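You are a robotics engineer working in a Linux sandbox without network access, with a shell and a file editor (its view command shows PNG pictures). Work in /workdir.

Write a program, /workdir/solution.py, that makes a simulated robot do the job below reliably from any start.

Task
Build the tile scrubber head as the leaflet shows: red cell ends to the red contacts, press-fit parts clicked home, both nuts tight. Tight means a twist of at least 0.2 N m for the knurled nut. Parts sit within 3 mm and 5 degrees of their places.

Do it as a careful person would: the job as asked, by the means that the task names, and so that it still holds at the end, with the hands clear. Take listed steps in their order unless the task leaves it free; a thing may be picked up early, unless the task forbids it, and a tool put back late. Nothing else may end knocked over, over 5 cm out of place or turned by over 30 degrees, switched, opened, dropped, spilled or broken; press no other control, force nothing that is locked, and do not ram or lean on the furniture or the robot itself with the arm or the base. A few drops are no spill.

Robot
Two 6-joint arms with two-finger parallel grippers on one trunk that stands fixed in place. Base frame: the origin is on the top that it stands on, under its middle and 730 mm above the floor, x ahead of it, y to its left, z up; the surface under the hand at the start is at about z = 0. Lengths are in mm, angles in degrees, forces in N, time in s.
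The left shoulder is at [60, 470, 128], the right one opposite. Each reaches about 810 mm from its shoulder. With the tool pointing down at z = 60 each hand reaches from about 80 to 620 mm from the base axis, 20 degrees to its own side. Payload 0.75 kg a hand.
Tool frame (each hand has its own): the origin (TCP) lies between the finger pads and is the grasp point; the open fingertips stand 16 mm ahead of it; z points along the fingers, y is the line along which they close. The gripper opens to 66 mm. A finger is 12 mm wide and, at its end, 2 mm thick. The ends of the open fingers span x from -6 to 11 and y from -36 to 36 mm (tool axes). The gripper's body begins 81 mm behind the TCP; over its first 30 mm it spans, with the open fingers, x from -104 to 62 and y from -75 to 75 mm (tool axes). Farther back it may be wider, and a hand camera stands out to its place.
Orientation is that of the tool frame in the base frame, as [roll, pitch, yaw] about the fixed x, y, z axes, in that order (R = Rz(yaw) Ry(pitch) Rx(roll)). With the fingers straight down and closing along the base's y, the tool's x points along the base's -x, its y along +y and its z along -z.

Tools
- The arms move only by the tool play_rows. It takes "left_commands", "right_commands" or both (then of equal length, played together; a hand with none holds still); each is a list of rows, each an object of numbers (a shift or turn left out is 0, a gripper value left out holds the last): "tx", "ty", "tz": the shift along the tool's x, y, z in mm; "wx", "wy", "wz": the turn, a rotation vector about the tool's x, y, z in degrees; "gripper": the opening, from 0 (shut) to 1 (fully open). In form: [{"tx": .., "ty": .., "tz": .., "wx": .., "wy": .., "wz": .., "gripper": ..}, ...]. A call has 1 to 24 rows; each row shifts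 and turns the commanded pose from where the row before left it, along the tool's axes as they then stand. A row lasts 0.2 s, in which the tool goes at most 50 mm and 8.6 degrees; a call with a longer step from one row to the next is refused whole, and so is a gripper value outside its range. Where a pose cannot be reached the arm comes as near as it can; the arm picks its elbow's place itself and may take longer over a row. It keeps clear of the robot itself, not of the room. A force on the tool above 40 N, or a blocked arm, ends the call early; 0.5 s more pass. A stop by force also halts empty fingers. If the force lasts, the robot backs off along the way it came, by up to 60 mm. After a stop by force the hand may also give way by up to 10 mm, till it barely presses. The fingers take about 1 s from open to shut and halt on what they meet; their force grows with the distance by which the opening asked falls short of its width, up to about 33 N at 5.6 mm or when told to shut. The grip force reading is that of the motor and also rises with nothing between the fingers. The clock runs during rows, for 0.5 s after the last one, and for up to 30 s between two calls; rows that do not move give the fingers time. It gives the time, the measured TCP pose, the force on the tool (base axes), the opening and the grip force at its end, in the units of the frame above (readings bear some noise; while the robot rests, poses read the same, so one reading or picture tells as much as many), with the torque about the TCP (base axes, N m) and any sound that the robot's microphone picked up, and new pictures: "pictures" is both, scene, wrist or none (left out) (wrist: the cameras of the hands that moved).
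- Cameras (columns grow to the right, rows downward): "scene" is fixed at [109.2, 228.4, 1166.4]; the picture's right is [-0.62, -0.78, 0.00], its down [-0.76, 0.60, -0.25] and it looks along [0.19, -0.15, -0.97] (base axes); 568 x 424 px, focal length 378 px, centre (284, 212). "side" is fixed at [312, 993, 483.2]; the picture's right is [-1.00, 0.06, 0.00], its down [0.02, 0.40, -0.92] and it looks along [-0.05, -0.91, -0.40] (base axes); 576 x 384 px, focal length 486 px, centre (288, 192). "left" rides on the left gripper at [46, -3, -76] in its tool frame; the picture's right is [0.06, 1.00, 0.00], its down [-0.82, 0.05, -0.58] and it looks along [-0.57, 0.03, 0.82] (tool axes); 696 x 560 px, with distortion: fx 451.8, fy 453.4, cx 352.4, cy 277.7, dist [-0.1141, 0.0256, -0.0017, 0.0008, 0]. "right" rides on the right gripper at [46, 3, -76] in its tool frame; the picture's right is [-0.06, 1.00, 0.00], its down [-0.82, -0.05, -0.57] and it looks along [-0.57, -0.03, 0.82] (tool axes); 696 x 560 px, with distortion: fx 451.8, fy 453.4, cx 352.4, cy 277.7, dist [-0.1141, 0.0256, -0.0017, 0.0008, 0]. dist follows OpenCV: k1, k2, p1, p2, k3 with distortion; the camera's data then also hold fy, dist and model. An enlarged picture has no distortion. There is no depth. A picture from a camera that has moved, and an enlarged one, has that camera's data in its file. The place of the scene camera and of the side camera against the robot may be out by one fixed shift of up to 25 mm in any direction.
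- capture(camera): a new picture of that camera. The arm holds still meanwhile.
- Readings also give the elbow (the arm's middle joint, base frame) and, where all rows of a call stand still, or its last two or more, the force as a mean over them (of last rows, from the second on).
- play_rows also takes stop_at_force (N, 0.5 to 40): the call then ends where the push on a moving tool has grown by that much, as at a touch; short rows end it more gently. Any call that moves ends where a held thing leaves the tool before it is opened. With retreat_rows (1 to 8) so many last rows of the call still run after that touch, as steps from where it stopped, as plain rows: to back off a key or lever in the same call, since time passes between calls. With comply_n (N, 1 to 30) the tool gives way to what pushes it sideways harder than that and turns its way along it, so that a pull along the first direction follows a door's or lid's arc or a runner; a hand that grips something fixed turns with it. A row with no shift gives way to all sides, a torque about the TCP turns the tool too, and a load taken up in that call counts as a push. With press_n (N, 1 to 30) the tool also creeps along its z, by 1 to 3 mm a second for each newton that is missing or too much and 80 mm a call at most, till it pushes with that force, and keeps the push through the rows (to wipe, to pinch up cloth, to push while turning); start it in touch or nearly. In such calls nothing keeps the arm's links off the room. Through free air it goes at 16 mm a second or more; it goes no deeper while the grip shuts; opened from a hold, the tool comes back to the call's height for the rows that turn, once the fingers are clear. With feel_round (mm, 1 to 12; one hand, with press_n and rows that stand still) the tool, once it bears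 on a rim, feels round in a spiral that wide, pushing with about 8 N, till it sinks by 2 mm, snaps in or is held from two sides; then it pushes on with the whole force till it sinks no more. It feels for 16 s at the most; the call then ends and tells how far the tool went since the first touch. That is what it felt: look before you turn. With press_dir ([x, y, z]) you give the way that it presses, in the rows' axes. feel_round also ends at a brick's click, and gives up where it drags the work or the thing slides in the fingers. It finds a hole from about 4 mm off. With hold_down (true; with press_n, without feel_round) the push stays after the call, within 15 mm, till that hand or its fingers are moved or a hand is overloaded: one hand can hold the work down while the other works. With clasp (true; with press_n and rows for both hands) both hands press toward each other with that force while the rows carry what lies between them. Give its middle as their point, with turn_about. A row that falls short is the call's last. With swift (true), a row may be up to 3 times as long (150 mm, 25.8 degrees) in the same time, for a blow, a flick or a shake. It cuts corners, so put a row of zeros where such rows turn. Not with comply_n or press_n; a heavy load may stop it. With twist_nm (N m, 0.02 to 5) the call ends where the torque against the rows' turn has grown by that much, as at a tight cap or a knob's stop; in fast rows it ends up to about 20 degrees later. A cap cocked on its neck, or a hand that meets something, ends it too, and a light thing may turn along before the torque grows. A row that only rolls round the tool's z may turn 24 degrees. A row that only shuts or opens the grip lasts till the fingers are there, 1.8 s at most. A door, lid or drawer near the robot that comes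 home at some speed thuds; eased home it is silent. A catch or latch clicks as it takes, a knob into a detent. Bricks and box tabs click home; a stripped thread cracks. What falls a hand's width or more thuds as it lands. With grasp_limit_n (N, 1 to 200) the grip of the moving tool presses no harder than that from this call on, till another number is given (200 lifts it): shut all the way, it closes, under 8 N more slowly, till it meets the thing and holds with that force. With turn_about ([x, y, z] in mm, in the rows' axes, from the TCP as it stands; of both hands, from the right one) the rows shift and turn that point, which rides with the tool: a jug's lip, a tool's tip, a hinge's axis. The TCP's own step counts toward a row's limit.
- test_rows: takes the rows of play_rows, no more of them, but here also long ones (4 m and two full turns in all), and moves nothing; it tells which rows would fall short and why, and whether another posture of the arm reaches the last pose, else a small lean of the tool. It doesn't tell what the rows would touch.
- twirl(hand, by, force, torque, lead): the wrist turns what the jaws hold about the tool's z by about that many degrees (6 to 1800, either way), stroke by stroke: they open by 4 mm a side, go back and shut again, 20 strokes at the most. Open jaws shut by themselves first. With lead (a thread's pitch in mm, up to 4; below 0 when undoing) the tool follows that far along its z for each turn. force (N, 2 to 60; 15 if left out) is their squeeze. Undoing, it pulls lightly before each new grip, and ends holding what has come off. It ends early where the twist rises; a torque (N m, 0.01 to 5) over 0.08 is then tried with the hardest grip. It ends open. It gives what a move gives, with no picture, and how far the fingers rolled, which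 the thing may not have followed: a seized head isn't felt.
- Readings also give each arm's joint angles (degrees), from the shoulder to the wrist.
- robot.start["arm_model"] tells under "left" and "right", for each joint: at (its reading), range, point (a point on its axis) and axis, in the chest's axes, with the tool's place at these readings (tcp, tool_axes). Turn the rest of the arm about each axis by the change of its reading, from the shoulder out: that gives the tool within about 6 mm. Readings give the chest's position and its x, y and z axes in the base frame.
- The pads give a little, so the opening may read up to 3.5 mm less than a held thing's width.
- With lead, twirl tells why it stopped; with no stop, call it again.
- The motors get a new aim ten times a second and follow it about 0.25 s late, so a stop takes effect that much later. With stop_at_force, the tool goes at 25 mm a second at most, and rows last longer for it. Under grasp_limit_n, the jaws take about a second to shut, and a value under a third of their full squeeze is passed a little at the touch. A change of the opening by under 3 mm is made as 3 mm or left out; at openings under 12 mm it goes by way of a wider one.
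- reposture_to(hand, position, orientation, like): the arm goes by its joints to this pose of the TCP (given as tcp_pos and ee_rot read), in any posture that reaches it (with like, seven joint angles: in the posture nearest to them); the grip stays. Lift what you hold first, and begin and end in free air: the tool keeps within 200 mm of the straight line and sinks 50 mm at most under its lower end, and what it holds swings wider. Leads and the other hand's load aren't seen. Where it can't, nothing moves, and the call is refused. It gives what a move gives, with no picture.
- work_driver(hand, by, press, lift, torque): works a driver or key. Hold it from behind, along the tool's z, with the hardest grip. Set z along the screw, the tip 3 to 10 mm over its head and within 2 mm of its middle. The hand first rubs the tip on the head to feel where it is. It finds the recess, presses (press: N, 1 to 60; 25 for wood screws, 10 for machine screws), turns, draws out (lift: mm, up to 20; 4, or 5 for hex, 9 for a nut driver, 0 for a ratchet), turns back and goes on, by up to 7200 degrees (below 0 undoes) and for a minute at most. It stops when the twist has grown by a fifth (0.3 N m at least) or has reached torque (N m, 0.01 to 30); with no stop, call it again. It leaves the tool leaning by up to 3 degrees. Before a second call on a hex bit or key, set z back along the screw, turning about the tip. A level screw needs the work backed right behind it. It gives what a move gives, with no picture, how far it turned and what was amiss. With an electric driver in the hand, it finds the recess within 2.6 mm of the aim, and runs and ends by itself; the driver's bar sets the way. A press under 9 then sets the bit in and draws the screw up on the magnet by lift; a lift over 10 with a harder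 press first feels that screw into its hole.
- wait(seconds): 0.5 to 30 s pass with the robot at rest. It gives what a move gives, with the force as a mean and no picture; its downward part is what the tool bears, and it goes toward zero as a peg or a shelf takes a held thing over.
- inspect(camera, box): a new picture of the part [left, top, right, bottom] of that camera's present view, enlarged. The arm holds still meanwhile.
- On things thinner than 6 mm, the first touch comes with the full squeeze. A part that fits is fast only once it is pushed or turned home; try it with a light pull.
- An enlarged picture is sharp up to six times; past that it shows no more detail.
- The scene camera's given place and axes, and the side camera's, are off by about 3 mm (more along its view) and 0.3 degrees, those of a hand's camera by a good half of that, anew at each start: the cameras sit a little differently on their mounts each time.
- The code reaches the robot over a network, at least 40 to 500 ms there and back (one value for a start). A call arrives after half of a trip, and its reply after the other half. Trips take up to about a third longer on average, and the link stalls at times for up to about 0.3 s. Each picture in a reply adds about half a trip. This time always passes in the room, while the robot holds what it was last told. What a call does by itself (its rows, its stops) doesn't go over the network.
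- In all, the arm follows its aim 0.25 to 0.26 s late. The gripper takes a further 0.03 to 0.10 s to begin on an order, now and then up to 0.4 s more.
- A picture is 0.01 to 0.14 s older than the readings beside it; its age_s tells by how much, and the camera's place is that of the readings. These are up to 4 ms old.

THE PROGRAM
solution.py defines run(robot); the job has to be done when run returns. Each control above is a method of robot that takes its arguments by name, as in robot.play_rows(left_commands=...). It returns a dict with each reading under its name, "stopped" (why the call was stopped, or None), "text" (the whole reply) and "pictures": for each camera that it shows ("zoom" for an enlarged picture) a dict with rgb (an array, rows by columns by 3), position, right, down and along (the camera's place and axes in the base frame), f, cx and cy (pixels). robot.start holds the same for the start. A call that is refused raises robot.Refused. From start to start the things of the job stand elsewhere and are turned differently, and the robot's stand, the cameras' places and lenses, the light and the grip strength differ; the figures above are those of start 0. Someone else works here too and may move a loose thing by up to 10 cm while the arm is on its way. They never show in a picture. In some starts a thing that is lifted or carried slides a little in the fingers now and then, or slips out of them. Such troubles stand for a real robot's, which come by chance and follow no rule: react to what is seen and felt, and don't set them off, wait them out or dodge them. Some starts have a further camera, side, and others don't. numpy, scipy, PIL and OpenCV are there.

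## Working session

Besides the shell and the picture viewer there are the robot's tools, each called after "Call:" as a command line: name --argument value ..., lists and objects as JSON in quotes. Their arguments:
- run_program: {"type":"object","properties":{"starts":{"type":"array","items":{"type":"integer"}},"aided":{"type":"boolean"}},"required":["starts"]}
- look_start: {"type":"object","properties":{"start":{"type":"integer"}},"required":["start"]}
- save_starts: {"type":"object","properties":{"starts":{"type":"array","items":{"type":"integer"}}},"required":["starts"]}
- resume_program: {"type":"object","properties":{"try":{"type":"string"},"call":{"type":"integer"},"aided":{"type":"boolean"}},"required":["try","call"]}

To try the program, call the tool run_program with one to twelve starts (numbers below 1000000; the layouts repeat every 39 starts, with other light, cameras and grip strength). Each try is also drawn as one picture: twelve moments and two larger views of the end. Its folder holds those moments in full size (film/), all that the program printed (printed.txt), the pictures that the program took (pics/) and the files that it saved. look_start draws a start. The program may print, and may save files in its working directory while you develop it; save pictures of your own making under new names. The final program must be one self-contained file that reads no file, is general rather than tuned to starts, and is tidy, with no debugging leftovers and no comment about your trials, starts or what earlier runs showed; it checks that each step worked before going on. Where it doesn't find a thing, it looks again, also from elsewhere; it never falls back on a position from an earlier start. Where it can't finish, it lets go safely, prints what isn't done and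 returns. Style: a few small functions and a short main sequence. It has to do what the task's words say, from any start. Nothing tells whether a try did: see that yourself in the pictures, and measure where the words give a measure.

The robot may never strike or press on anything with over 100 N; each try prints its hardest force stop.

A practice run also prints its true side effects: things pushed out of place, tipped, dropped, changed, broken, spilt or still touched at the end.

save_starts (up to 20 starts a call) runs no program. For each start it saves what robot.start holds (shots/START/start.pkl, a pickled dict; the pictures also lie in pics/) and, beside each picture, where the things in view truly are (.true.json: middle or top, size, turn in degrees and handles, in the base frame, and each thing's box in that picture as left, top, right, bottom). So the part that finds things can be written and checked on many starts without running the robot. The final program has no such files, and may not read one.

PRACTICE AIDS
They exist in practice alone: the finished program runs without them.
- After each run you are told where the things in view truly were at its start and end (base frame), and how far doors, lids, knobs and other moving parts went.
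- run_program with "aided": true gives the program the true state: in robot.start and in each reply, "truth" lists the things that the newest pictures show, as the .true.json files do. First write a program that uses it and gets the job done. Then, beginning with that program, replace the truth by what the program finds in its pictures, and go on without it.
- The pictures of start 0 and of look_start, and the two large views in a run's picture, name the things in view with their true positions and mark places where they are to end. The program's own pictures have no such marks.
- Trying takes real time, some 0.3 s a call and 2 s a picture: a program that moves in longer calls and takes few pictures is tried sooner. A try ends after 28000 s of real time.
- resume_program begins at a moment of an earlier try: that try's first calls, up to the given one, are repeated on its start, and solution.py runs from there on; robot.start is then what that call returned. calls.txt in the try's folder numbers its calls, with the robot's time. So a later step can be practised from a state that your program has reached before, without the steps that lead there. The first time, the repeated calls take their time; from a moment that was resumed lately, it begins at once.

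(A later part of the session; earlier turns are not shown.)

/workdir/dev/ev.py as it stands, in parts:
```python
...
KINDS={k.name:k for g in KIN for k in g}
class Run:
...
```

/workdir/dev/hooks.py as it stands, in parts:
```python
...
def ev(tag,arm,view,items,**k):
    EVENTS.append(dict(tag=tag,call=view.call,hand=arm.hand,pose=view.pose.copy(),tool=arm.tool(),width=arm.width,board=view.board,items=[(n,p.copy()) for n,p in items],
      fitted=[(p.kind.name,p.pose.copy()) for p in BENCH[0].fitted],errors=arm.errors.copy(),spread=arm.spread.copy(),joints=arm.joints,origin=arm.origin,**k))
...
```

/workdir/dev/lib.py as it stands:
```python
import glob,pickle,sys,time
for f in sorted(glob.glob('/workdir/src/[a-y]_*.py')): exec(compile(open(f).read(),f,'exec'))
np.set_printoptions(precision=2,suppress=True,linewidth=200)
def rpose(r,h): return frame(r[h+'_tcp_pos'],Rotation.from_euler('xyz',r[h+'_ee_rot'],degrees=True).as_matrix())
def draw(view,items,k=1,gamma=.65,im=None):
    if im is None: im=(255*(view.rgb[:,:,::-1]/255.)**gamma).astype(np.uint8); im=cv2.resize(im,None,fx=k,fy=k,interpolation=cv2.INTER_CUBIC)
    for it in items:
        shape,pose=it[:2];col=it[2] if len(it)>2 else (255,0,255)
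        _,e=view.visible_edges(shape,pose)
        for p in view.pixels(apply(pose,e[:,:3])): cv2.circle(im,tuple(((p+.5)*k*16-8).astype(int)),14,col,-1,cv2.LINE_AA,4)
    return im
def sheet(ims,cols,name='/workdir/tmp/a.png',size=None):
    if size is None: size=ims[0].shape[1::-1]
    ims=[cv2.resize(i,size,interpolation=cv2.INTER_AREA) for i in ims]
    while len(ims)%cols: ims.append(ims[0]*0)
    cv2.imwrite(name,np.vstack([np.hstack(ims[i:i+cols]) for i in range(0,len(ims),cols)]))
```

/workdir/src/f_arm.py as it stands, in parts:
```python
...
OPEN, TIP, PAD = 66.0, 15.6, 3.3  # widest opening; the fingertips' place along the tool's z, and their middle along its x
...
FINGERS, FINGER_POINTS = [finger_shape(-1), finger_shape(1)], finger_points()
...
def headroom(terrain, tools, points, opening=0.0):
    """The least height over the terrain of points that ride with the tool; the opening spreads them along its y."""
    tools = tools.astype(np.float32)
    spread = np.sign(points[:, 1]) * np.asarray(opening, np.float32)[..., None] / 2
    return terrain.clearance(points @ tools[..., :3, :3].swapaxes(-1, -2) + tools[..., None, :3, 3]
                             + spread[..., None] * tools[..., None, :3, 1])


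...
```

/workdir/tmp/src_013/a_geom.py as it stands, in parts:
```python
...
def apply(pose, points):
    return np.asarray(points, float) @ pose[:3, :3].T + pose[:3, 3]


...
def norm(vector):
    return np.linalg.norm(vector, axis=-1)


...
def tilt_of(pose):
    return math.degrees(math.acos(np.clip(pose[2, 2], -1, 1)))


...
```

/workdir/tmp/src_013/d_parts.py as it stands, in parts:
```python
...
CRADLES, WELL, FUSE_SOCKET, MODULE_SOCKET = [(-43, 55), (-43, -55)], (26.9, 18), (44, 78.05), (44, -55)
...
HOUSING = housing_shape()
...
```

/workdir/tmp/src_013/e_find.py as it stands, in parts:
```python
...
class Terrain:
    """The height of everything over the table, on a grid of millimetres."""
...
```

```bash
cd /workdir; cat > tmp/mtip.py <<'E'
import sys
__name__='x'
exec(open('/workdir/dev/ev.py').read())
for name in sys.argv[1:]:
    R=Run(name);E=[e for e in R.events if e['tag']=='hold' and e['items'][0][0]=='motor' and norm(e['items'][0][1][:2,3]-WELL)<3 and e['items'][0][1][2,3]<12]
    for e in E[-3:]:
        T=Terrain([(HOUSING,np.eye(4))]+[(KINDS[n].rough,p) for n,p in e['fitted']]);P=e['items'][0][1]
        print(name,e['call'],e['hand'],'room %.1f'%headroom(T,e['tool'],FINGER_POINTS,e['width']),'motor z %.1f'%(P[2,3]-7.2),'tip',apply(e['tool'],(PAD,0,TIP)).round(1),'tilt %.0f'%(180-tilt_of(e['tool'])),'q',e['joints'].round(),'F',R.calls[e['call']-1][2][e['hand']+'_contact_force'],'M',R.calls[e['call']-1][2][e['hand']+'_moment'])
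E
python3 tmp/mtip.py 014:8 014:10 014:11 014:12 014:14 014:16 014:17 014:18 014:19 | cut -c1-220; cat src/g_plan.py
```

```text
014:8 95 left room 3.2 motor z 2.3 tip [30.5 17.4 33.3] tilt 34 q [  58.   31.   84.  -29.   45. -121.] F [-4.3, 7.9, 5.5] M [0.03, -0.32, -0.14]
014:8 96 left room 2.2 motor z 1.7 tip [30.7 17.2 32.2] tilt 33 q [  57.   32.   83.  -28.   46. -122.] F [-1.8, 2.8, 6.2] M [0.1, -0.21, -0.05]
014:8 100 left room 1.0 motor z 0.6 tip [29.7 16.8 31.4] tilt 34 q [  58.   32.   83.  -30.   46. -123.] F [13.0, -17.8, 26.3] M [0.5, 0.04, 0.05]
014:10 119 right room 4.0 motor z 3.2 tip [27.8 18.  31.5] tilt 3 q [53. 50. 42. -5. 85. 36.] F [-16.6, -23.7, -3.4] M [0.38, -0.11, 0.08]
014:10 120 right room 0.0 motor z -1.4 tip [27.9 18.2 27.5] tilt 3 q [53. 50. 43. -5. 84. 36.] F [-12.5, -15.3, -0.4] M [0.17, -0.88, -0.04]
014:11 167 right room 3.8 motor z 1.3 tip [30.  18.5 33.4] tilt 27 q [  61.   44.   59.  -25.   61. -125.] F [1.0, 3.2, 6.0] M [-0.06, -0.06, -0.09]
014:11 171 right room 0.3 motor z -1.4 tip [29.1 17.9 29.9] tilt 27 q [  61.   44.   60.  -25.   61. -124.] F [12.8, 19.6, 26.1] M [0.28, -0.16, -0.02]
014:12 120 right room 2.4 motor z 0.5 tip [29.7 18.6 32.1] tilt 31 q [  57.   32.   81.  -25.   48. -121.] F [3.8, 9.9, 13.2] M [-0.27, 0.23, -0.18]
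014:12 124 right room 1.9 motor z -0.0 tip [28.4 18.1 32.1] tilt 31 q [  58.   32.   82.  -26.   47. -122.] F [-2.5, -2.3, 1.5] M [-0.13, -0.01, 0.03]
014:14 161 left room 0.8 motor z -0.1 tip [27.3 17.7 28.8] tilt 7 q [54. 47. 49. -8. 78. 20.] F [17.5, -25.3, 0.7] M [0.17, 0.13, 0.04]
014:14 163 left room -0.6 motor z -1.5 tip [27.5 17.6 27.4] tilt 7 q [54. 47. 49. -8. 78. 20.] F [10.1, -12.1, 16.2] M [0.28, 0.48, 0.14]
014:16 79 left room 0.1 motor z -2.1 tip [26.5 17.6 28.1] tilt 7 q [  53.   48.   48.   -8.   82. -126.] F [8.7, -11.4, 3.1] M [0.3, 0.31, 0.03]
014:16 83 left room -0.1 motor z -2.4 tip [26.4 17.6 27.8] tilt 7 q [  53.   48.   48.   -8.   82. -127.] F [8.9, -12.0, 30.7] M [0.28, 0.11, 0.1]
014:17 189 left room 0.6 motor z -1.3 tip [30.2 17.2 30.5] tilt 28 q [  58.   35.   75.  -25.   54. -125.] F [7.4, -10.6, 12.5] M [-0.01, 0.09, 0.02]
014:17 193 left room -0.1 motor z -1.7 tip [29.8 17.6 29.8] tilt 29 q [  58.   35.   75.  -26.   54. -123.] F [8.1, -9.6, 26.0] M [-0.81, -0.47, -0.16]
014:18 100 left room -0.3 motor z 0.3 tip [29.9 17.7 29.9] tilt 30 q [  58.   34.   78.  -26.   52. -121.] F [5.3, -9.6, 15.1] M [0.29, 0.21, 0.12]
014:18 104 left room -0.6 motor z 0.2 tip [29.5 17.8 29.7] tilt 30 q [  58.   34.   78.  -27.   52. -120.] F [9.0, -13.5, 27.3] M [-0.34, -0.29, -0.06]
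014:19 108 left room -0.0 motor z 2.1 tip [29.2 16.  27.8] tilt 6 q [52. 48. 48. -3. 79. 25.] F [-4.1, 3.2, 9.4] M [0.27, -0.05, 0.03]
014:19 109 left room -0.0 motor z 2.2 tip [29.1 16.1 27.8] tilt 6 q [52. 48. 48. -3. 79. 25.] F [-14.6, 17.5, 3.2] M [-0.1, -0.28, -0.01]
014:19 113 left room -0.3 motor z 1.9 tip [29.1 16.1 27.5] tilt 6 q [52. 48. 47. -3. 80. 24.] F [-4.3, 4.0, 23.9] M [-0.02, -0.27, -0.01]
# ---------------------------------------------------------------- choosing grips

Grips = collections.namedtuple("Grips", "poses widths costs")  # poses of the tool in the part's frame
REGRIP = 7.0
SLANTS = np.array([frame((PAD, 0, TIP - 5 - 0.1 * abs(roll)), rx(roll) @ rz(spin)) @ frame((-PAD, 0, 5 - TIP))
                   for roll in range(-20, 21, 10) for spin in range(-20, 21, 10)])


class Ground:
    """The terrain that a hand has to clear, with a tight and a roomy margin."""

    def __init__(self, terrain):
        self.tight, self.roomy = terrain.grown(2), terrain.grown(6)


@functools.cache
def grips_of(kind):
    """All ways to hold a part by its handles; the cost grows as the pads' hold gets shorter."""
    found = []
    for handle in kind.handles:
        anchors = np.linspace(handle.low + 3.5, handle.high - 3, 2 + (handle.high - handle.low > 12))
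        fingers = FINGER_POINTS + np.outer(np.sign(FINGER_POINTS[:, 1]), (0, handle.width / 2 + 1.5, 0))
        for pitch, anchor, depth in itertools.product(np.arange(-180, 180, 7.5), anchors, (2.2, 6)):
            tool = frame(anchor * UP, ry(180 + pitch)) @ frame((-PAD, 0, depth - TIP))
            x, _, z = apply(inv(tool), np.outer(np.arange(handle.low + 0.25, handle.high, 0.5), UP)).T
            hold = 0.5 * np.sum((z < TIP) & (z > -TIP) & (np.abs(x - PAD) < 5 + 0.18 * (TIP - z)))
            tool = handle.pose @ tool
            if hold > 3.5 and kind.rough.depth_of(apply(tool, fingers)).max() < -0.6:
                shallow = depth < 3 and abs(math.sin(math.radians(pitch))) > 0.3
                found.append((tool, handle.width, handle.cost + 5 * max(0, 1 - hold / 12) ** 2 + shallow))
    return Grips(*map(np.array, zip(*found)))


def slanted(grips):
    """Each grip with each of the slants, for a part that lies where no square grip reaches it."""
    poses = (grips.poses[:, None] @ SLANTS).reshape(-1, 4, 4)
    amiss = norm(norm(SLANTS[:, :3, :3] - np.eye(3)))
    return Grips(poses, np.repeat(grips.widths, len(SLANTS)), (grips.costs[:, None] + 12 * amiss).ravel())


def posture_costs(arm, tools):
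    """How awkward each tool pose is for the arm; infinite outside its joints' ranges."""
    joints = arm.solve(tools)
    crowding = np.maximum(0, 1 - np.minimum(joints - LOWEST, HIGHEST - joints) / 15)
    skyward = np.maximum(0, tools[..., 2, :3] @ arm.mount[:3, 2] + 0.6)
    costs = 2 * (crowding ** 2).sum(axis=-1) + (joints[..., 3] / 50) ** 2 + 3 * skyward + (tools[..., 2, 1] / 0.3) ** 2
    return np.where((crowding < 1).all(axis=-1), costs, np.inf)


def grip_costs(arm, kind, placings, grips, ground, seat=None, slack=0.0):
    """For each placing (they differ in yaw and place only) and each grip: the least cost, and the spin that has it."""
    local = kind.spins[:, None] @ grips.poses
    first, widths = placings[0] @ local, np.broadcast_to(grips.widths, local.shape[:2])
    usable = (first[..., 2, 2] < -0.46) & (np.abs(first[..., 2, 1]) < 0.36)
    own = Terrain([(kind.rough, placings[0])]).grown(2)
    usable[usable] = np.minimum(headroom(own, first[usable], FINGER_POINTS, widths[usable] + 12),
                                headroom(own, first[usable], BODY_POINTS)) > 0.7 - slack
    tools = placings[:, None] @ local[usable]
    tilts = np.degrees(np.arccos(np.minimum(-tools[..., 2, 2], 1)))
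    costs = (posture_costs(arm, tools) + posture_costs(arm, frame(UP * (seat.depth + 14 if seat else 30)) @ tools)) / 2 + (tilts / 30) ** 2
    if seat:
        costs += (tilts / 30) ** 2 + (np.maximum(0, tilts - (5 if kind is NUT else 25)) / 8) ** 2
    reached = np.isfinite(costs)
    tools, openings = tools[reached], np.broadcast_to(widths[usable] + (5 if seat else 10), costs.shape)[reached]
    height = np.minimum(headroom(ground.tight, tools, FINGER_POINTS, openings), headroom(ground.roomy, tools, BODY_POINTS))
    cramped = headroom(ground.roomy, tools, FINGER_POINTS, openings) < np.minimum(height - 1, 2)
    costs[reached] += np.where(height > 0.7 - slack, 1.5 * cramped + 0.8 * np.maximum(0, 2.5 - height), np.inf)
    table = np.full((len(placings), *usable.shape), np.inf)
    table[:, usable] = costs
    return table.min(axis=1), table.argmin(axis=1)


class Route:
    """The cheapest way for a part to its seat: straight there, or by setting it down and taking it anew."""

    def __init__(self, seat, grounds, spot):
        self.seat, self.kind, self.grounds, self.spot = seat, seat.kind, grounds, spot
        self.grips = grips_of(self.kind)
        self.final = {arm: self.costs(arm, seat.pose[None], seat=seat)[0][0] for arm in grounds}

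    def costs(self, arm, placings, grips=None, **options):
        return grip_costs(arm, self.kind, placings, grips or self.grips, self.grounds[arm], **options)

    def stages(self):
        """For each of the part's rests, its placings at the free spot."""
        stages = [posed(self.kind, self.spot, self.kind.headings(rest, 30)) for rest in self.kind.rests]
        for placings in stages:
            placings[:, 2, 3] += self.spot[2] - apply(placings[0], self.kind.corners)[:, 2].min()
        return stages

    def onward(self):
        """The cost that remains with each grip of each arm, and from each placing at the free spot."""
        tables = {arm: np.vstack([self.costs(arm, placings)[0] for placings in self.stages]) for arm in self.grounds}
        held = self.final
        for _ in range(3):
            lying = REGRIP + np.min([tables[arm] + self.grips.costs + held[arm] for arm in tables], axis=(0, 2))
            held = {arm: np.minimum(self.final[arm], (tables[arm] + lying[:, None]).min(axis=0)) for arm in tables}
        return held, lying

    def pick(self, pose, favourite=None, loyalty=3.0):
        """Cost, arm, tool pose and width of the best grip on a part at this pose; of a favourite (arm, tool pose), the arm counts so much."""
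        def best(grips, remaining, slack=0.0):
            options = []
            for arm in self.grounds:
                (costs,), (spins,) = self.costs(arm, pose[None], grips, slack=slack)
                tools = pose @ self.kind.spins[spins] @ grips.poses
                total = costs + grips.costs + np.repeat(remaining[arm], len(costs) // len(remaining[arm]))
                if favourite:
                    total += loyalty * (arm is not favourite[0]) + np.minimum(norm(norm(tools[:, :3, :3] - favourite[1][:3, :3])), 1)
                options.append((total.min(), arm, tools[total.argmin()], grips.widths[total.argmin()]))
            return min(options, key=lambda option: option[0])

        choice = best(self.grips, self.final)
        if choice[0] > REGRIP + 5:
            choice = best(self.grips, self.onward[0])
        return choice if np.isfinite(choice[0]) else best(slanted(self.grips), self.onward[0], 1.0)

    def place(self, arm):
        """Where the part in this hand goes next, and whether that is its seat."""
        grip = Grips(inv(arm.hold)[None], np.array([arm.width + 1]), None)
        (cost,), (spin,) = self.costs(arm, self.seat.pose[None], grip, seat=self.seat, slack=4.0)
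        if cost[0] > REGRIP + 4:
            costs, spins = (np.concatenate(column)[:, 0] for column in zip(*(self.costs(arm, p, grip, slack=2.5) for p in self.stages)))
            costs = costs + self.onward[1]
            if costs.min() < cost[0]:
                return np.vstack(self.stages)[costs.argmin()] @ self.kind.spins[spins[costs.argmin()]], False
        if not np.isfinite(cost[0]):
            raise Setback("there is no way to set the part down as it is held")
        return self.seat.pose @ self.kind.spins[spin[0]], True
```

```bash
cd /workdir && ls src dev tmp | head -120 && wc src/*.py
```

```text
dev:
base0.py
base1.py
build.py
colours.py
ed.py
ev.py
exp1.py
exp2.py
exp3.py
exp4.py
fake.py
fitlib.py
hooks.py
housing.py
lib.py
parts.py
tsight.py
tsurvey.py
x_press.py

src:
a_geom.py
b_shape.py
c_view.py
d_parts.py
e_find.py
f_arm.py
g_plan.py
h_bench.py
i_work.py
z_main.py

tmp:
a.png
a.py
all.pkl
b.png
b2.py
bias.py
board.py
bt.py
c.png
col.py
colours.pkl
crop.py
d2.py
dbg.py
dbg2.py
drift.py
err.pkl
f0.txt
f3.txt
fing.py
fing2.py
gfit.py
h1.txt
h2.txt
holdtest.py
hp.pkl
hp2.pkl
ht_013_13.pkl
ht_013_9.pkl
ikdata.pkl
ikdata.py
ikfit.py
ikfit2.py
ikpre.pkl
ikres.py
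j.py
j1.py
j2.py
j3.py
jd.py
k.py
lags.npy
layouts.pkl
lr.py
m0.png
m9.png
mont.py
mot.py
mtip.py
mz.py
o1.txt
o2.txt
plt.py
refit.py
refit2.py
refit3.py
refit4.py
reg.py
ring.py
ringfit.py
rows.pkl
s0.png
s2.png
s4.png
s7.png
scale.py
scale2.py
seen.py
seent.py
snaps.py
src_011
src_012
src_013
stiff.py
stub.py
survey0.pkl
survey1.pkl
survey2.pkl
survey3.pkl
survey4.pkl
survey5.pkl
survey6.pkl
survey7.pkl
survey8.pkl
survey9.pkl
t1.py
   121    541   4270 src/a_geom.py
   140    860   7017 src/b_shape.py
   220   1487  12143 src/c_view.py
   167   1320  10158 src/d_parts.py
   185   1410  10850 src/e_find.py
   324   2333  18716 src/f_arm.py
   131    940   7689 src/g_plan.py
   321   2223  18534 src/h_bench.py
   336   2088  16413 src/i_work.py
    56    241   2125 src/z_main.py
  2001  13443 107915 total
```

```bash
cd /workdir && cat src/i_work.py src/z_main.py
```

```text
# ---------------------------------------------------------------- taking a part

def turned_spread(rotation, shift, angle):
    """Covariance for standard deviations that are given along turned axes."""
    axes = np.kron(np.eye(2), rotation[:3, :3])
    return axes @ variance(shift, angle) @ axes.T


def standing_off(arm, tool, ground):
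    """A pose from which the hand's camera overlooks the place of a grip."""
    tools = np.array([shifted(tool, up * UP - back * tool[:3, 2]) for up, back in ((25, 45), (50, 15), (10, 45), (42, 0), (30, 0))])
    costs = posture_costs(arm, tools).clip(0, 50) + np.arange(len(tools)) + 60 * (headroom(ground.roomy, tools, BODY_POINTS) < 6)
    return tools[costs.argmin()]


def approach(bench, part, route):
    """Brings a hand over a loose part and measures it; gives the arm, the grip's pose and its width."""
    cost, arm, tool, width = route.pick(part.pose)
    for loyalty in (3, 100):
        planned = np.isfinite(cost)
        if planned:
            bench.use(arm)
            ground = bench.grounds()[arm]
            arm.travel(ground.roomy, arm.solve(standing_off(arm, tool, ground)), OPEN)
        else:
            arm = bench.overlook(part.middle, 190)
        if not bench.sight(arm, part, thorough=True):
            bench.phantoms.append(part)
            bench.loose.remove(part)
            raise Setback("the part is not where it was seen")
        cost, arm, tool, width = route.pick(part.pose, (arm, tool), loyalty)
        if planned and arm is bench.busy and np.isfinite(cost):
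            return arm, tool, width
    raise Setback("no hand can take the part where it lies")


def lift(arm):
    """Lifts the part in the hand, and leaves it be if it does not come."""
    low = arm.tool()
    try:
        arm.let_go(None, 24)
    finally:
        if arm.load and (arm.tool() - low)[2, 3] < 7:
            arm.let_go(arm.width + 7, 25)
            raise Setback("the part is stuck")


def pick(bench, part, route):
    """Takes a loose part; gives the arm that holds it."""
    arm, tool, width = approach(bench, part, route)
    before = part.pose
    rise = np.clip(apply(before, part.kind.corners)[:, 2].max() + 3 - apply(tool, (PAD, 0, TIP))[2], 9, 24)
    arm.travel(bench.grounds()[arm].roomy, arm.solve(shifted(tool, rise * UP)), min(width + 22, OPEN))
    if not bench.sight(arm, part, thorough=False):
        raise Setback("the part has moved")
    tool = matched(part.kind, part.pose, before) @ inv(before) @ tool
    arm.set_fingers(width + 10)
    arm.settle(shifted(tool, rise * UP), (3.5, 3, 20))
    arm.follow(arm.line(tool, 8))
    arm.settle(tool, (2.2, 2.2, 1.7))
    arm.set_fingers(0)
    if not width - 4.5 < arm.width < width + 7:
        raise Setback("the fingers missed the part")
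    hold = inv(arm.tool()) @ part.pose
    arm.load, arm.source, arm.hold = part, arm.tool(), shifted(hold, (0, (inv(tool) @ part.pose)[1, 3] - hold[1, 3], 0))
    bench.loose.remove(part)
    lift(arm)
    check_way_round(arm, bench.hand_view(arm))
    return arm


def clearer(fit, other):
    """Whether a fit is clearly more like the picture than another."""
    return fit.evidence > 1.2 * max(other.evidence, 0) + 4


def check_hold(arm, view, doubt, screens=()):
    """Measures how the part sits in the fingers; doubt is about how far (mm) it may have slid. It swings most readily about the pinch."""
    kind, tool = arm.load.kind, arm.tool()
    view.screens = arm.fingers() + list(screens)
    pose, pinch = tool @ arm.hold, tool @ frame((PAD, 0, TIP - 6))
    swung = np.array([pinch @ frame(rotation=ry(angle)) @ inv(pinch) @ pose for angle in sorted(range(-48, 49, 6), key=abs)])
    swing = gap(pose, swung[1]) / 2
    spread = turned_spread(tool, (1, 0.4, 1), (1, 1.5, 1.5)) + np.outer(swing, swing)
    fit = polish(view, kind, pose, np.linalg.inv(spread * doubt ** 2))
    if fit.score < 0.5 or kind.radius < 40:
        wider = search(view, kind, view.likeness(kind.colours), swung, 8.0, np.linalg.inv(turned_spread(tool, (3, 1, 3), (2, 6, 4))), 5)
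        fit = wider if clearer(wider, fit) else fit
    if fit.score > 0.3:
        arm.hold = inv(tool) @ matched(kind, fit.pose, pose)
    return fit


def check_way_round(arm, view):
    """Measures the hold on a part just taken, and turns it end for end if that is clearly more like the picture."""
    kind, fit = arm.load.kind, check_hold(arm, view, 1.5)
    if len(kind.rests) > 1:
        other = polish(view, kind, kind.flipped(arm.tool() @ arm.hold, arm.width), firmness(1, 2))
        if clearer(other, fit):
            arm.hold = inv(arm.tool()) @ other.pose


def set_down(bench, arm, placing):
    """Lays the part in the hand down at this pose."""
    part = arm.load
    arm.travel(bench.grounds()[arm].roomy, arm.solve(shifted(placing, 12 * UP) @ inv(arm.hold)))
    check_hold(arm, bench.hand_view(arm), 0.7)
    arm.follow(arm.line(shifted(placing, -2 * UP) @ inv(arm.hold), 3), push=3, free=False)
    part.pose = placing
    bench.loose.append(part)
    arm.let_go(arm.width + 14, 20)


def put_back(bench, arm):
    """Lays the part in the hand down where it was taken, however it has slid since."""
    placing, corners = arm.source @ arm.hold, arm.load.kind.corners
    overhang = apply(arm.load.pose, corners)[:, 2].min() - apply(placing, corners)[:, 2].min()
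    set_down(bench, arm, shifted(placing, max(overhang, 0) * UP))


def free_spot(bench):
    """A place on the table, before the board, with the most room round it."""
    spots = np.array(box([-212], range(-120, 121, 30), [TABLE]))
    crowd = [sum(norm(part.middle - spot) < part.kind.radius + 90 for part in bench.loose) + abs(abs(spot[1]) - 60) / 1e3 for spot in spots]
    return spots[np.argmin(crowd)]


# ---------------------------------------------------------------- seating a part

def measure(bench, arm, placing):
    """How far the part in the hand is from a placing in the assembly, from fresh pictures. The plate blinds the hand's camera."""
    view, kind = bench.hand_view(arm), arm.load.kind
    if kind is not PLATE:
        bench.register(arm, view)
    check_hold(arm, view, 0.7, [(bench.assembly(), np.eye(4), -0.3)])
    if kind is PLATE:
        bench.watch(arm)
    pose = arm.tool() @ arm.hold
    if norm(gap(pose, matched(kind, placing, pose))[3:]) > 11:
        raise Setback("the part has swung in the fingers")
    return apply(pose - placing, kind.middle)


def line_up(bench, arm, seat, mouth):
    """Holds the part so that a dip of the arm brings it into the mouth of its seat; gives its height over the mouth."""
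    kind, foot = seat.kind, frame(seat.kind.middle * (seat.kind is CELL))
    arm.travel(bench.grounds()[arm].roomy, arm.raised(arm.solve(mouth @ inv(arm.hold)), 12))
    for attempt in range(8):
        height = measure(bench, arm, mouth)[2]
        landing = arm.tool(arm.raised(arm.joints, -height)) @ arm.hold
        miss = gap(landing @ foot, matched(kind, mouth, landing) @ foot)
        askew = math.radians(0.45 * kind.radius * abs(miss[5]) + min(0.4 * kind.radius, 14) * norm(miss[3:5]))
        if norm(miss[:2]) + askew < seat.play + 0.15 * attempt and -1.5 < height < 14:
            return height
        hover = arm.tool(arm.raised(arm.solve(mouth @ inv(arm.hold)), 5))
        arm.stroke(hover, (arm.hold @ foot)[:3, 3], min(1.3, 40 / kind.radius), look=True)
    raise Setback("the part does not come to rest over its seat")


def wiggle(arm, placing, radius, push):
    """Leads the part round a small circle about a nearby placing while the arm pushes down."""
    goal = placing @ inv(arm.hold)
    circuit = [shifted(goal, radius * np.array([math.cos(angle), math.sin(angle), 0])) for angle in np.arange(9) * math.pi / 3]
    arm.follow(arm.solve(np.array([*circuit, goal])), push=push, free=False, look=True)


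def entered(arm, seat, miss):
    """Whether a part that is this far from the mouth of its seat has found its way in. A press fit stops soon after."""
    if seat.clicks:
        return arm.clicked or miss[2] < -1.5 or norm(miss[:2]) < seat.play
    return miss[2] < -3 and (norm(miss[:2]) < 1.3 or miss[2] < 0.5 - min(seat.depth, 8))


def enter(bench, arm, seat, placing):
    """Brings the part in the hand into the mouth of its seat; gives its height over the seat."""
    mouth, way = shifted(placing, seat.depth * UP), min(seat.depth, 8)
    for radius in (1.2, 1.8, 2.4):
        arm.dip(line_up(bench, arm, seat, mouth) + way, 2)
        miss = measure(bench, arm, mouth)
        if not entered(arm, seat, miss):
            wiggle(arm, shifted(mouth, -way * UP), radius, 2)
            miss = measure(bench, arm, mouth)
        if entered(arm, seat, miss):
            return miss[2] + seat.depth
        arm.let_go(None, 12)
    raise Setback("the part does not go into its seat")


def press_home(bench, arm, seat, placing, height):
    """Slides the part down its seat and, if it is a press fit, pushes till it clicks."""
    enough = 6 if seat.clicks else seat.slack - 1
    for _ in range(math.ceil(height / 10) + 1):
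        if height > enough and not arm.clicked:
            goal = shifted(placing, max(height - 12, -1) * UP)
            arm.follow(arm.line(goal @ inv(arm.hold), 4), push=4, free=False, look=True)
            last, height = height, measure(bench, arm, placing)[2]
            if height > max(last - 2, enough) and not seat.clicks:
                wiggle(arm, goal, 1.2, 6)
                height = measure(bench, arm, placing)[2]
    for push in ((9, 15, 21, 27, 40) if seat.tries < 3 else (9, 18, 48)) * seat.clicks:
        if not arm.clicked:
            arm.dip(1, push)
            height = measure(bench, arm, placing)[2]
    if not arm.clicked and (seat.clicks or height > seat.slack):
        raise Setback("the part does not go home")


def seen_at(bench, arm, seat, heights):
    """The part that the hand's picture shows at about one of these heights over its seat; None if it shows what the part would hide."""
    view, kind, rest, place = bench.hand_view(arm), seat.kind, bench.assembly(seat.part), np.eye(4)
    poses, shown = [shifted(seat.pose, height * UP) for height in heights], []
    view.screens += [(kind.rough, pose, 2.0) for pose in (poses[0], poses[-1])]
    bench.register(arm, view, seat.part)
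    view.screens = [*arm.fingers(), (rest, place, -0.3)]
    across, stiffness = unit(np.cross(UP, seat.pose[:3, 3] - view.pose[:3, 3])), firmness((0.6, 0.6, 1.5), (2, 2, 1))
    reaches = np.maximum(view.scale_at(seat.pose[:3, 3]) * np.array([1.5, 1]), 2.5)
    starts = [shifted(pose, aside * across) for pose in poses for aside in (-1.4, 0, 1.4)]
    fits = sorted((refine(view, kind.rough, start, start, stiffness, reaches) for start in starts), key=lambda fit: -fit.evidence)
    fit = max((polish(view, kind, fit.pose, stiffness) for fit in fits[:3]), key=lambda fit: fit.evidence)
    for screens in ([], [(kind.rough, fit.pose, 0)]):
        view.screens = arm.fingers() + screens
        shown.append(max(refine(view, rest, place, place, firmness(0.3, 0.1), (2,)).evidence, 0))
    return Part(kind, matched(kind, fit.pose, seat.pose)) if fit.score > 0.35 and fit.evidence > shown[0] - shown[1] else None


def confirm(bench, arm, seat):
    """Looks whether a part sits home in the seat; one that is stuck on the way counts as loose."""
    part = seen_at(bench, arm, seat, np.arange(-THREAD * (seat.kind is NUT), seat.depth + 2, 2))
    if part:
        miss = gap(seat.pose, part.pose)
        bench.loose = [other for other in bench.loose if norm(other.middle - part.middle) > 12]
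        if miss[2] < seat.slack and norm(miss[3:]) < 4.5:
            seat.part = part if seat.kind is NUT else Part(seat.kind, seat.pose)
        else:
            bench.loose.append(part)


def insert(bench, arm, seat, placing):
    """Brings the part in the hand to its seat, lets go and checks that it stays there. What has clicked is never pulled at."""
    part, arm.sounds = arm.load, ""
    seat.tries += 1
    try:
        press_home(bench, arm, seat, placing, enter(bench, arm, seat, placing))
    except Setback:
        if not arm.clicked:
            raise
    if arm.clicked:
        part.pose, seat.part = seat.pose, part
    else:
        part.pose = arm.tool() @ arm.hold
        bench.loose.append(part)
    arm.let_go(arm.width + 7, 25)
    if not seat.part:
        confirm(bench, arm, seat)
    if not seat.part:
        raise Setback("the part did not stay in its seat")


def bring(bench, seat):
    """Takes a part of the seat's kind, sets it down and takes it anew till it is held the right way, and seats it."""
    arm = bench.busy if bench.busy and bench.busy.load else None
    if not arm:
        bench.find(seat.kind)
    part = arm.load if arm else min((part for part in bench.loose if part.kind is seat.kind), key=lambda part: norm(part.middle - seat.pose[:3, 3]))
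    route = Route(seat, bench.grounds(part), free_spot(bench))
    for _ in range(5):
        arm = arm if arm and arm.load else pick(bench, part, route)
        placing, final = route.place(arm)
        if final:
            return insert(bench, arm, seat, placing)
        set_down(bench, arm, placing)
    raise Setback("the part could not be turned the right way up")


# ---------------------------------------------------------------- screwing a nut down

# A way of turning: its degrees in all and in each row, where along the pads the nut is held, the squeeze, and the twist that ends it.
Turning = collections.namedtuple("Turning", "stroke pace pivot squeeze twist")
QUICK, SLOW, PROOF = Turning(300, 24, 0, 12, 0.15), Turning(126, 6, PAD, FULL_GRIP, 0.25), Turning(42, 2, PAD, FULL_GRIP, 0.3)


def nut_height(seat):
    """How high the nut was over the plate when last seen."""
    return (seat.part.pose - seat.pose)[2, 3] + THREAD


def sight_nut(bench, arm, seat):
    """Measures the nut anew. It can go missing only till it has caught the thread."""
    part = seen_at(bench, arm, seat, np.arange(-1, nut_height(seat) + 2.5, 1.5) - THREAD)
    if part:
        seat.part.pose = frame(part.pose[:3, 3])
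    elif nut_height(seat) > THREAD - 2.5:
        seat.part = None
        raise Setback("the nut is not on its stud")


def astride(arm, seat, turning):
    """The most upright pose, short of a stretched arm, from which the fingers round the nut begin this way of turning."""
    tip, tilts = apply(seat.part.pose, (6.3 - 0.4 * nut_height(seat)) * UP), range(40)
    leaning = lambda tilt: frame(tip, heading_to(arm, tip) @ ry(180 - tilt)) @ frame(-TIP * UP)
    tilt = np.interp(35, arm.solve(np.array([*map(leaning, tilts)]))[:, 2], tilts)
    return leaning(tilt) @ frame(rotation=rz(-turning.stroke / 2)) @ frame((-turning.pivot, 0, 0))


def tighten(bench, arm, seat, turning):
    """Turns the nut, quickly at first and slowly near the plate, till the twist ends a stroke and also the next, with a fresh grip."""
    trim = np.zeros(3)
    for _ in range(24):
        start = astride(arm, seat, turning)
        arm.settle(start, (1.8, 1.8, 3))
        arm.roll(arm.solve(shifted(start, trim)), 0, *turning[:3], grasp_limit_n=turning.squeeze, twist_nm=turning.twist)
        if arm.width < 22:
            raise Setback("the fingers slipped off the nut")
        if arm.reply["stopped"] and turning is PROOF:
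            return
        turning = PROOF if arm.reply["stopped"] else QUICK if nut_height(seat) > 2 else SLOW
        joints = arm.solve(shifted(astride(arm, seat, turning), trim))
        arm.roll(joints, 35, arm.side * (joints - arm.aim)[5], 24, look=True)
        sight_nut(bench, arm, seat)
        trim = np.clip(trim + 0.4 * np.clip((astride(arm, seat, turning) - arm.tool())[:3, 3], -4, 4), -6, 6)
    raise Setback("the nut does not get tight")


def screw_down(bench, seat):
    """Screws the nut tight and looks whether it is down on the plate."""
    turning = QUICK if nut_height(seat) > 1.2 else SLOW
    arm = max(bench.arms, key=lambda arm: tilt_of(astride(arm, seat, turning)) + 2 * (arm is bench.busy))
    bench.use(arm)
    arm.travel(bench.grounds()[arm].roomy, arm.raised(arm.solve(astride(arm, seat, turning)), 15), 35)
    sight_nut(bench, arm, seat)
    tighten(bench, arm, seat, turning)
    arm.let_go(35, 25)
    sight_nut(bench, arm, seat)
    if nut_height(seat) > 1.5:
        raise Setback("the nut is stuck above the plate")
    seat.part.pose = shifted(seat.pose, -THREAD * UP)
# ---------------------------------------------------------------- the job

def fit_part(bench, seat):
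    """Does one step of the leaflet."""
    inside = bench.missing([seat.kind]) or any(part.kind is seat.kind and part.in_housing for part in bench.loose)
    if seat.tries and inside and not seat.part and not (bench.busy and bench.busy.load):
        confirm(bench, bench.overlook(seat.pose[:3, 3] + seat.depth * UP, 190), seat)
    if not seat.part:
        bring(bench, seat)
    if seat.kind is NUT:
        screw_down(bench, seat)


def recover(bench, keep):
    """After a setback, lifts the busy hand clear. Unless it is to keep a part that it holds, it lets go and the bench is looked over anew."""
    arm = bench.busy
    if arm:
        bench.last_setback = arm.tool()[:3, 3] * (1, 1, 0)
        lift(arm) if arm.load else arm.let_go(arm.width + 8, 45)
        bench.use(arm)
        if arm.load and keep:
            return
        if arm.load:
            put_back(bench, arm)
    bench.survey()


def withdraw(bench):
    """Parks both arms, with nothing in their hands."""
    if bench.busy and bench.busy.load:
        recover(bench, keep=False)
    bench.use(None)


def persist(bench, step, *details, tries=6):
    """Does a step, and after a setback tries it again; False if it never works."""
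    for attempt in range(tries):
        try:
            if attempt:
                recover(bench, keep=attempt % 2)
            step(bench, *details)
            return True
        except (Setback, bench.robot.Refused, ValueError, IndexError, cv2.error) as trouble:
            print(f"Setback: {trouble}")
    return False


def run(robot):
    bench = Bench(robot)
    ready = persist(bench, Bench.survey) and all(persist(bench, Bench.calibrate, arm) for arm in bench.arms)
    undone = list(itertools.dropwhile(lambda seat: ready and persist(bench, fit_part, seat), bench.seats))
    persist(bench, withdraw)
    if undone or not ready:
        print("Not done:", ", ".join(seat.kind.name for seat in undone) or "the whole job")
    else:
        print("All parts are fitted and both nuts are tight.")
```

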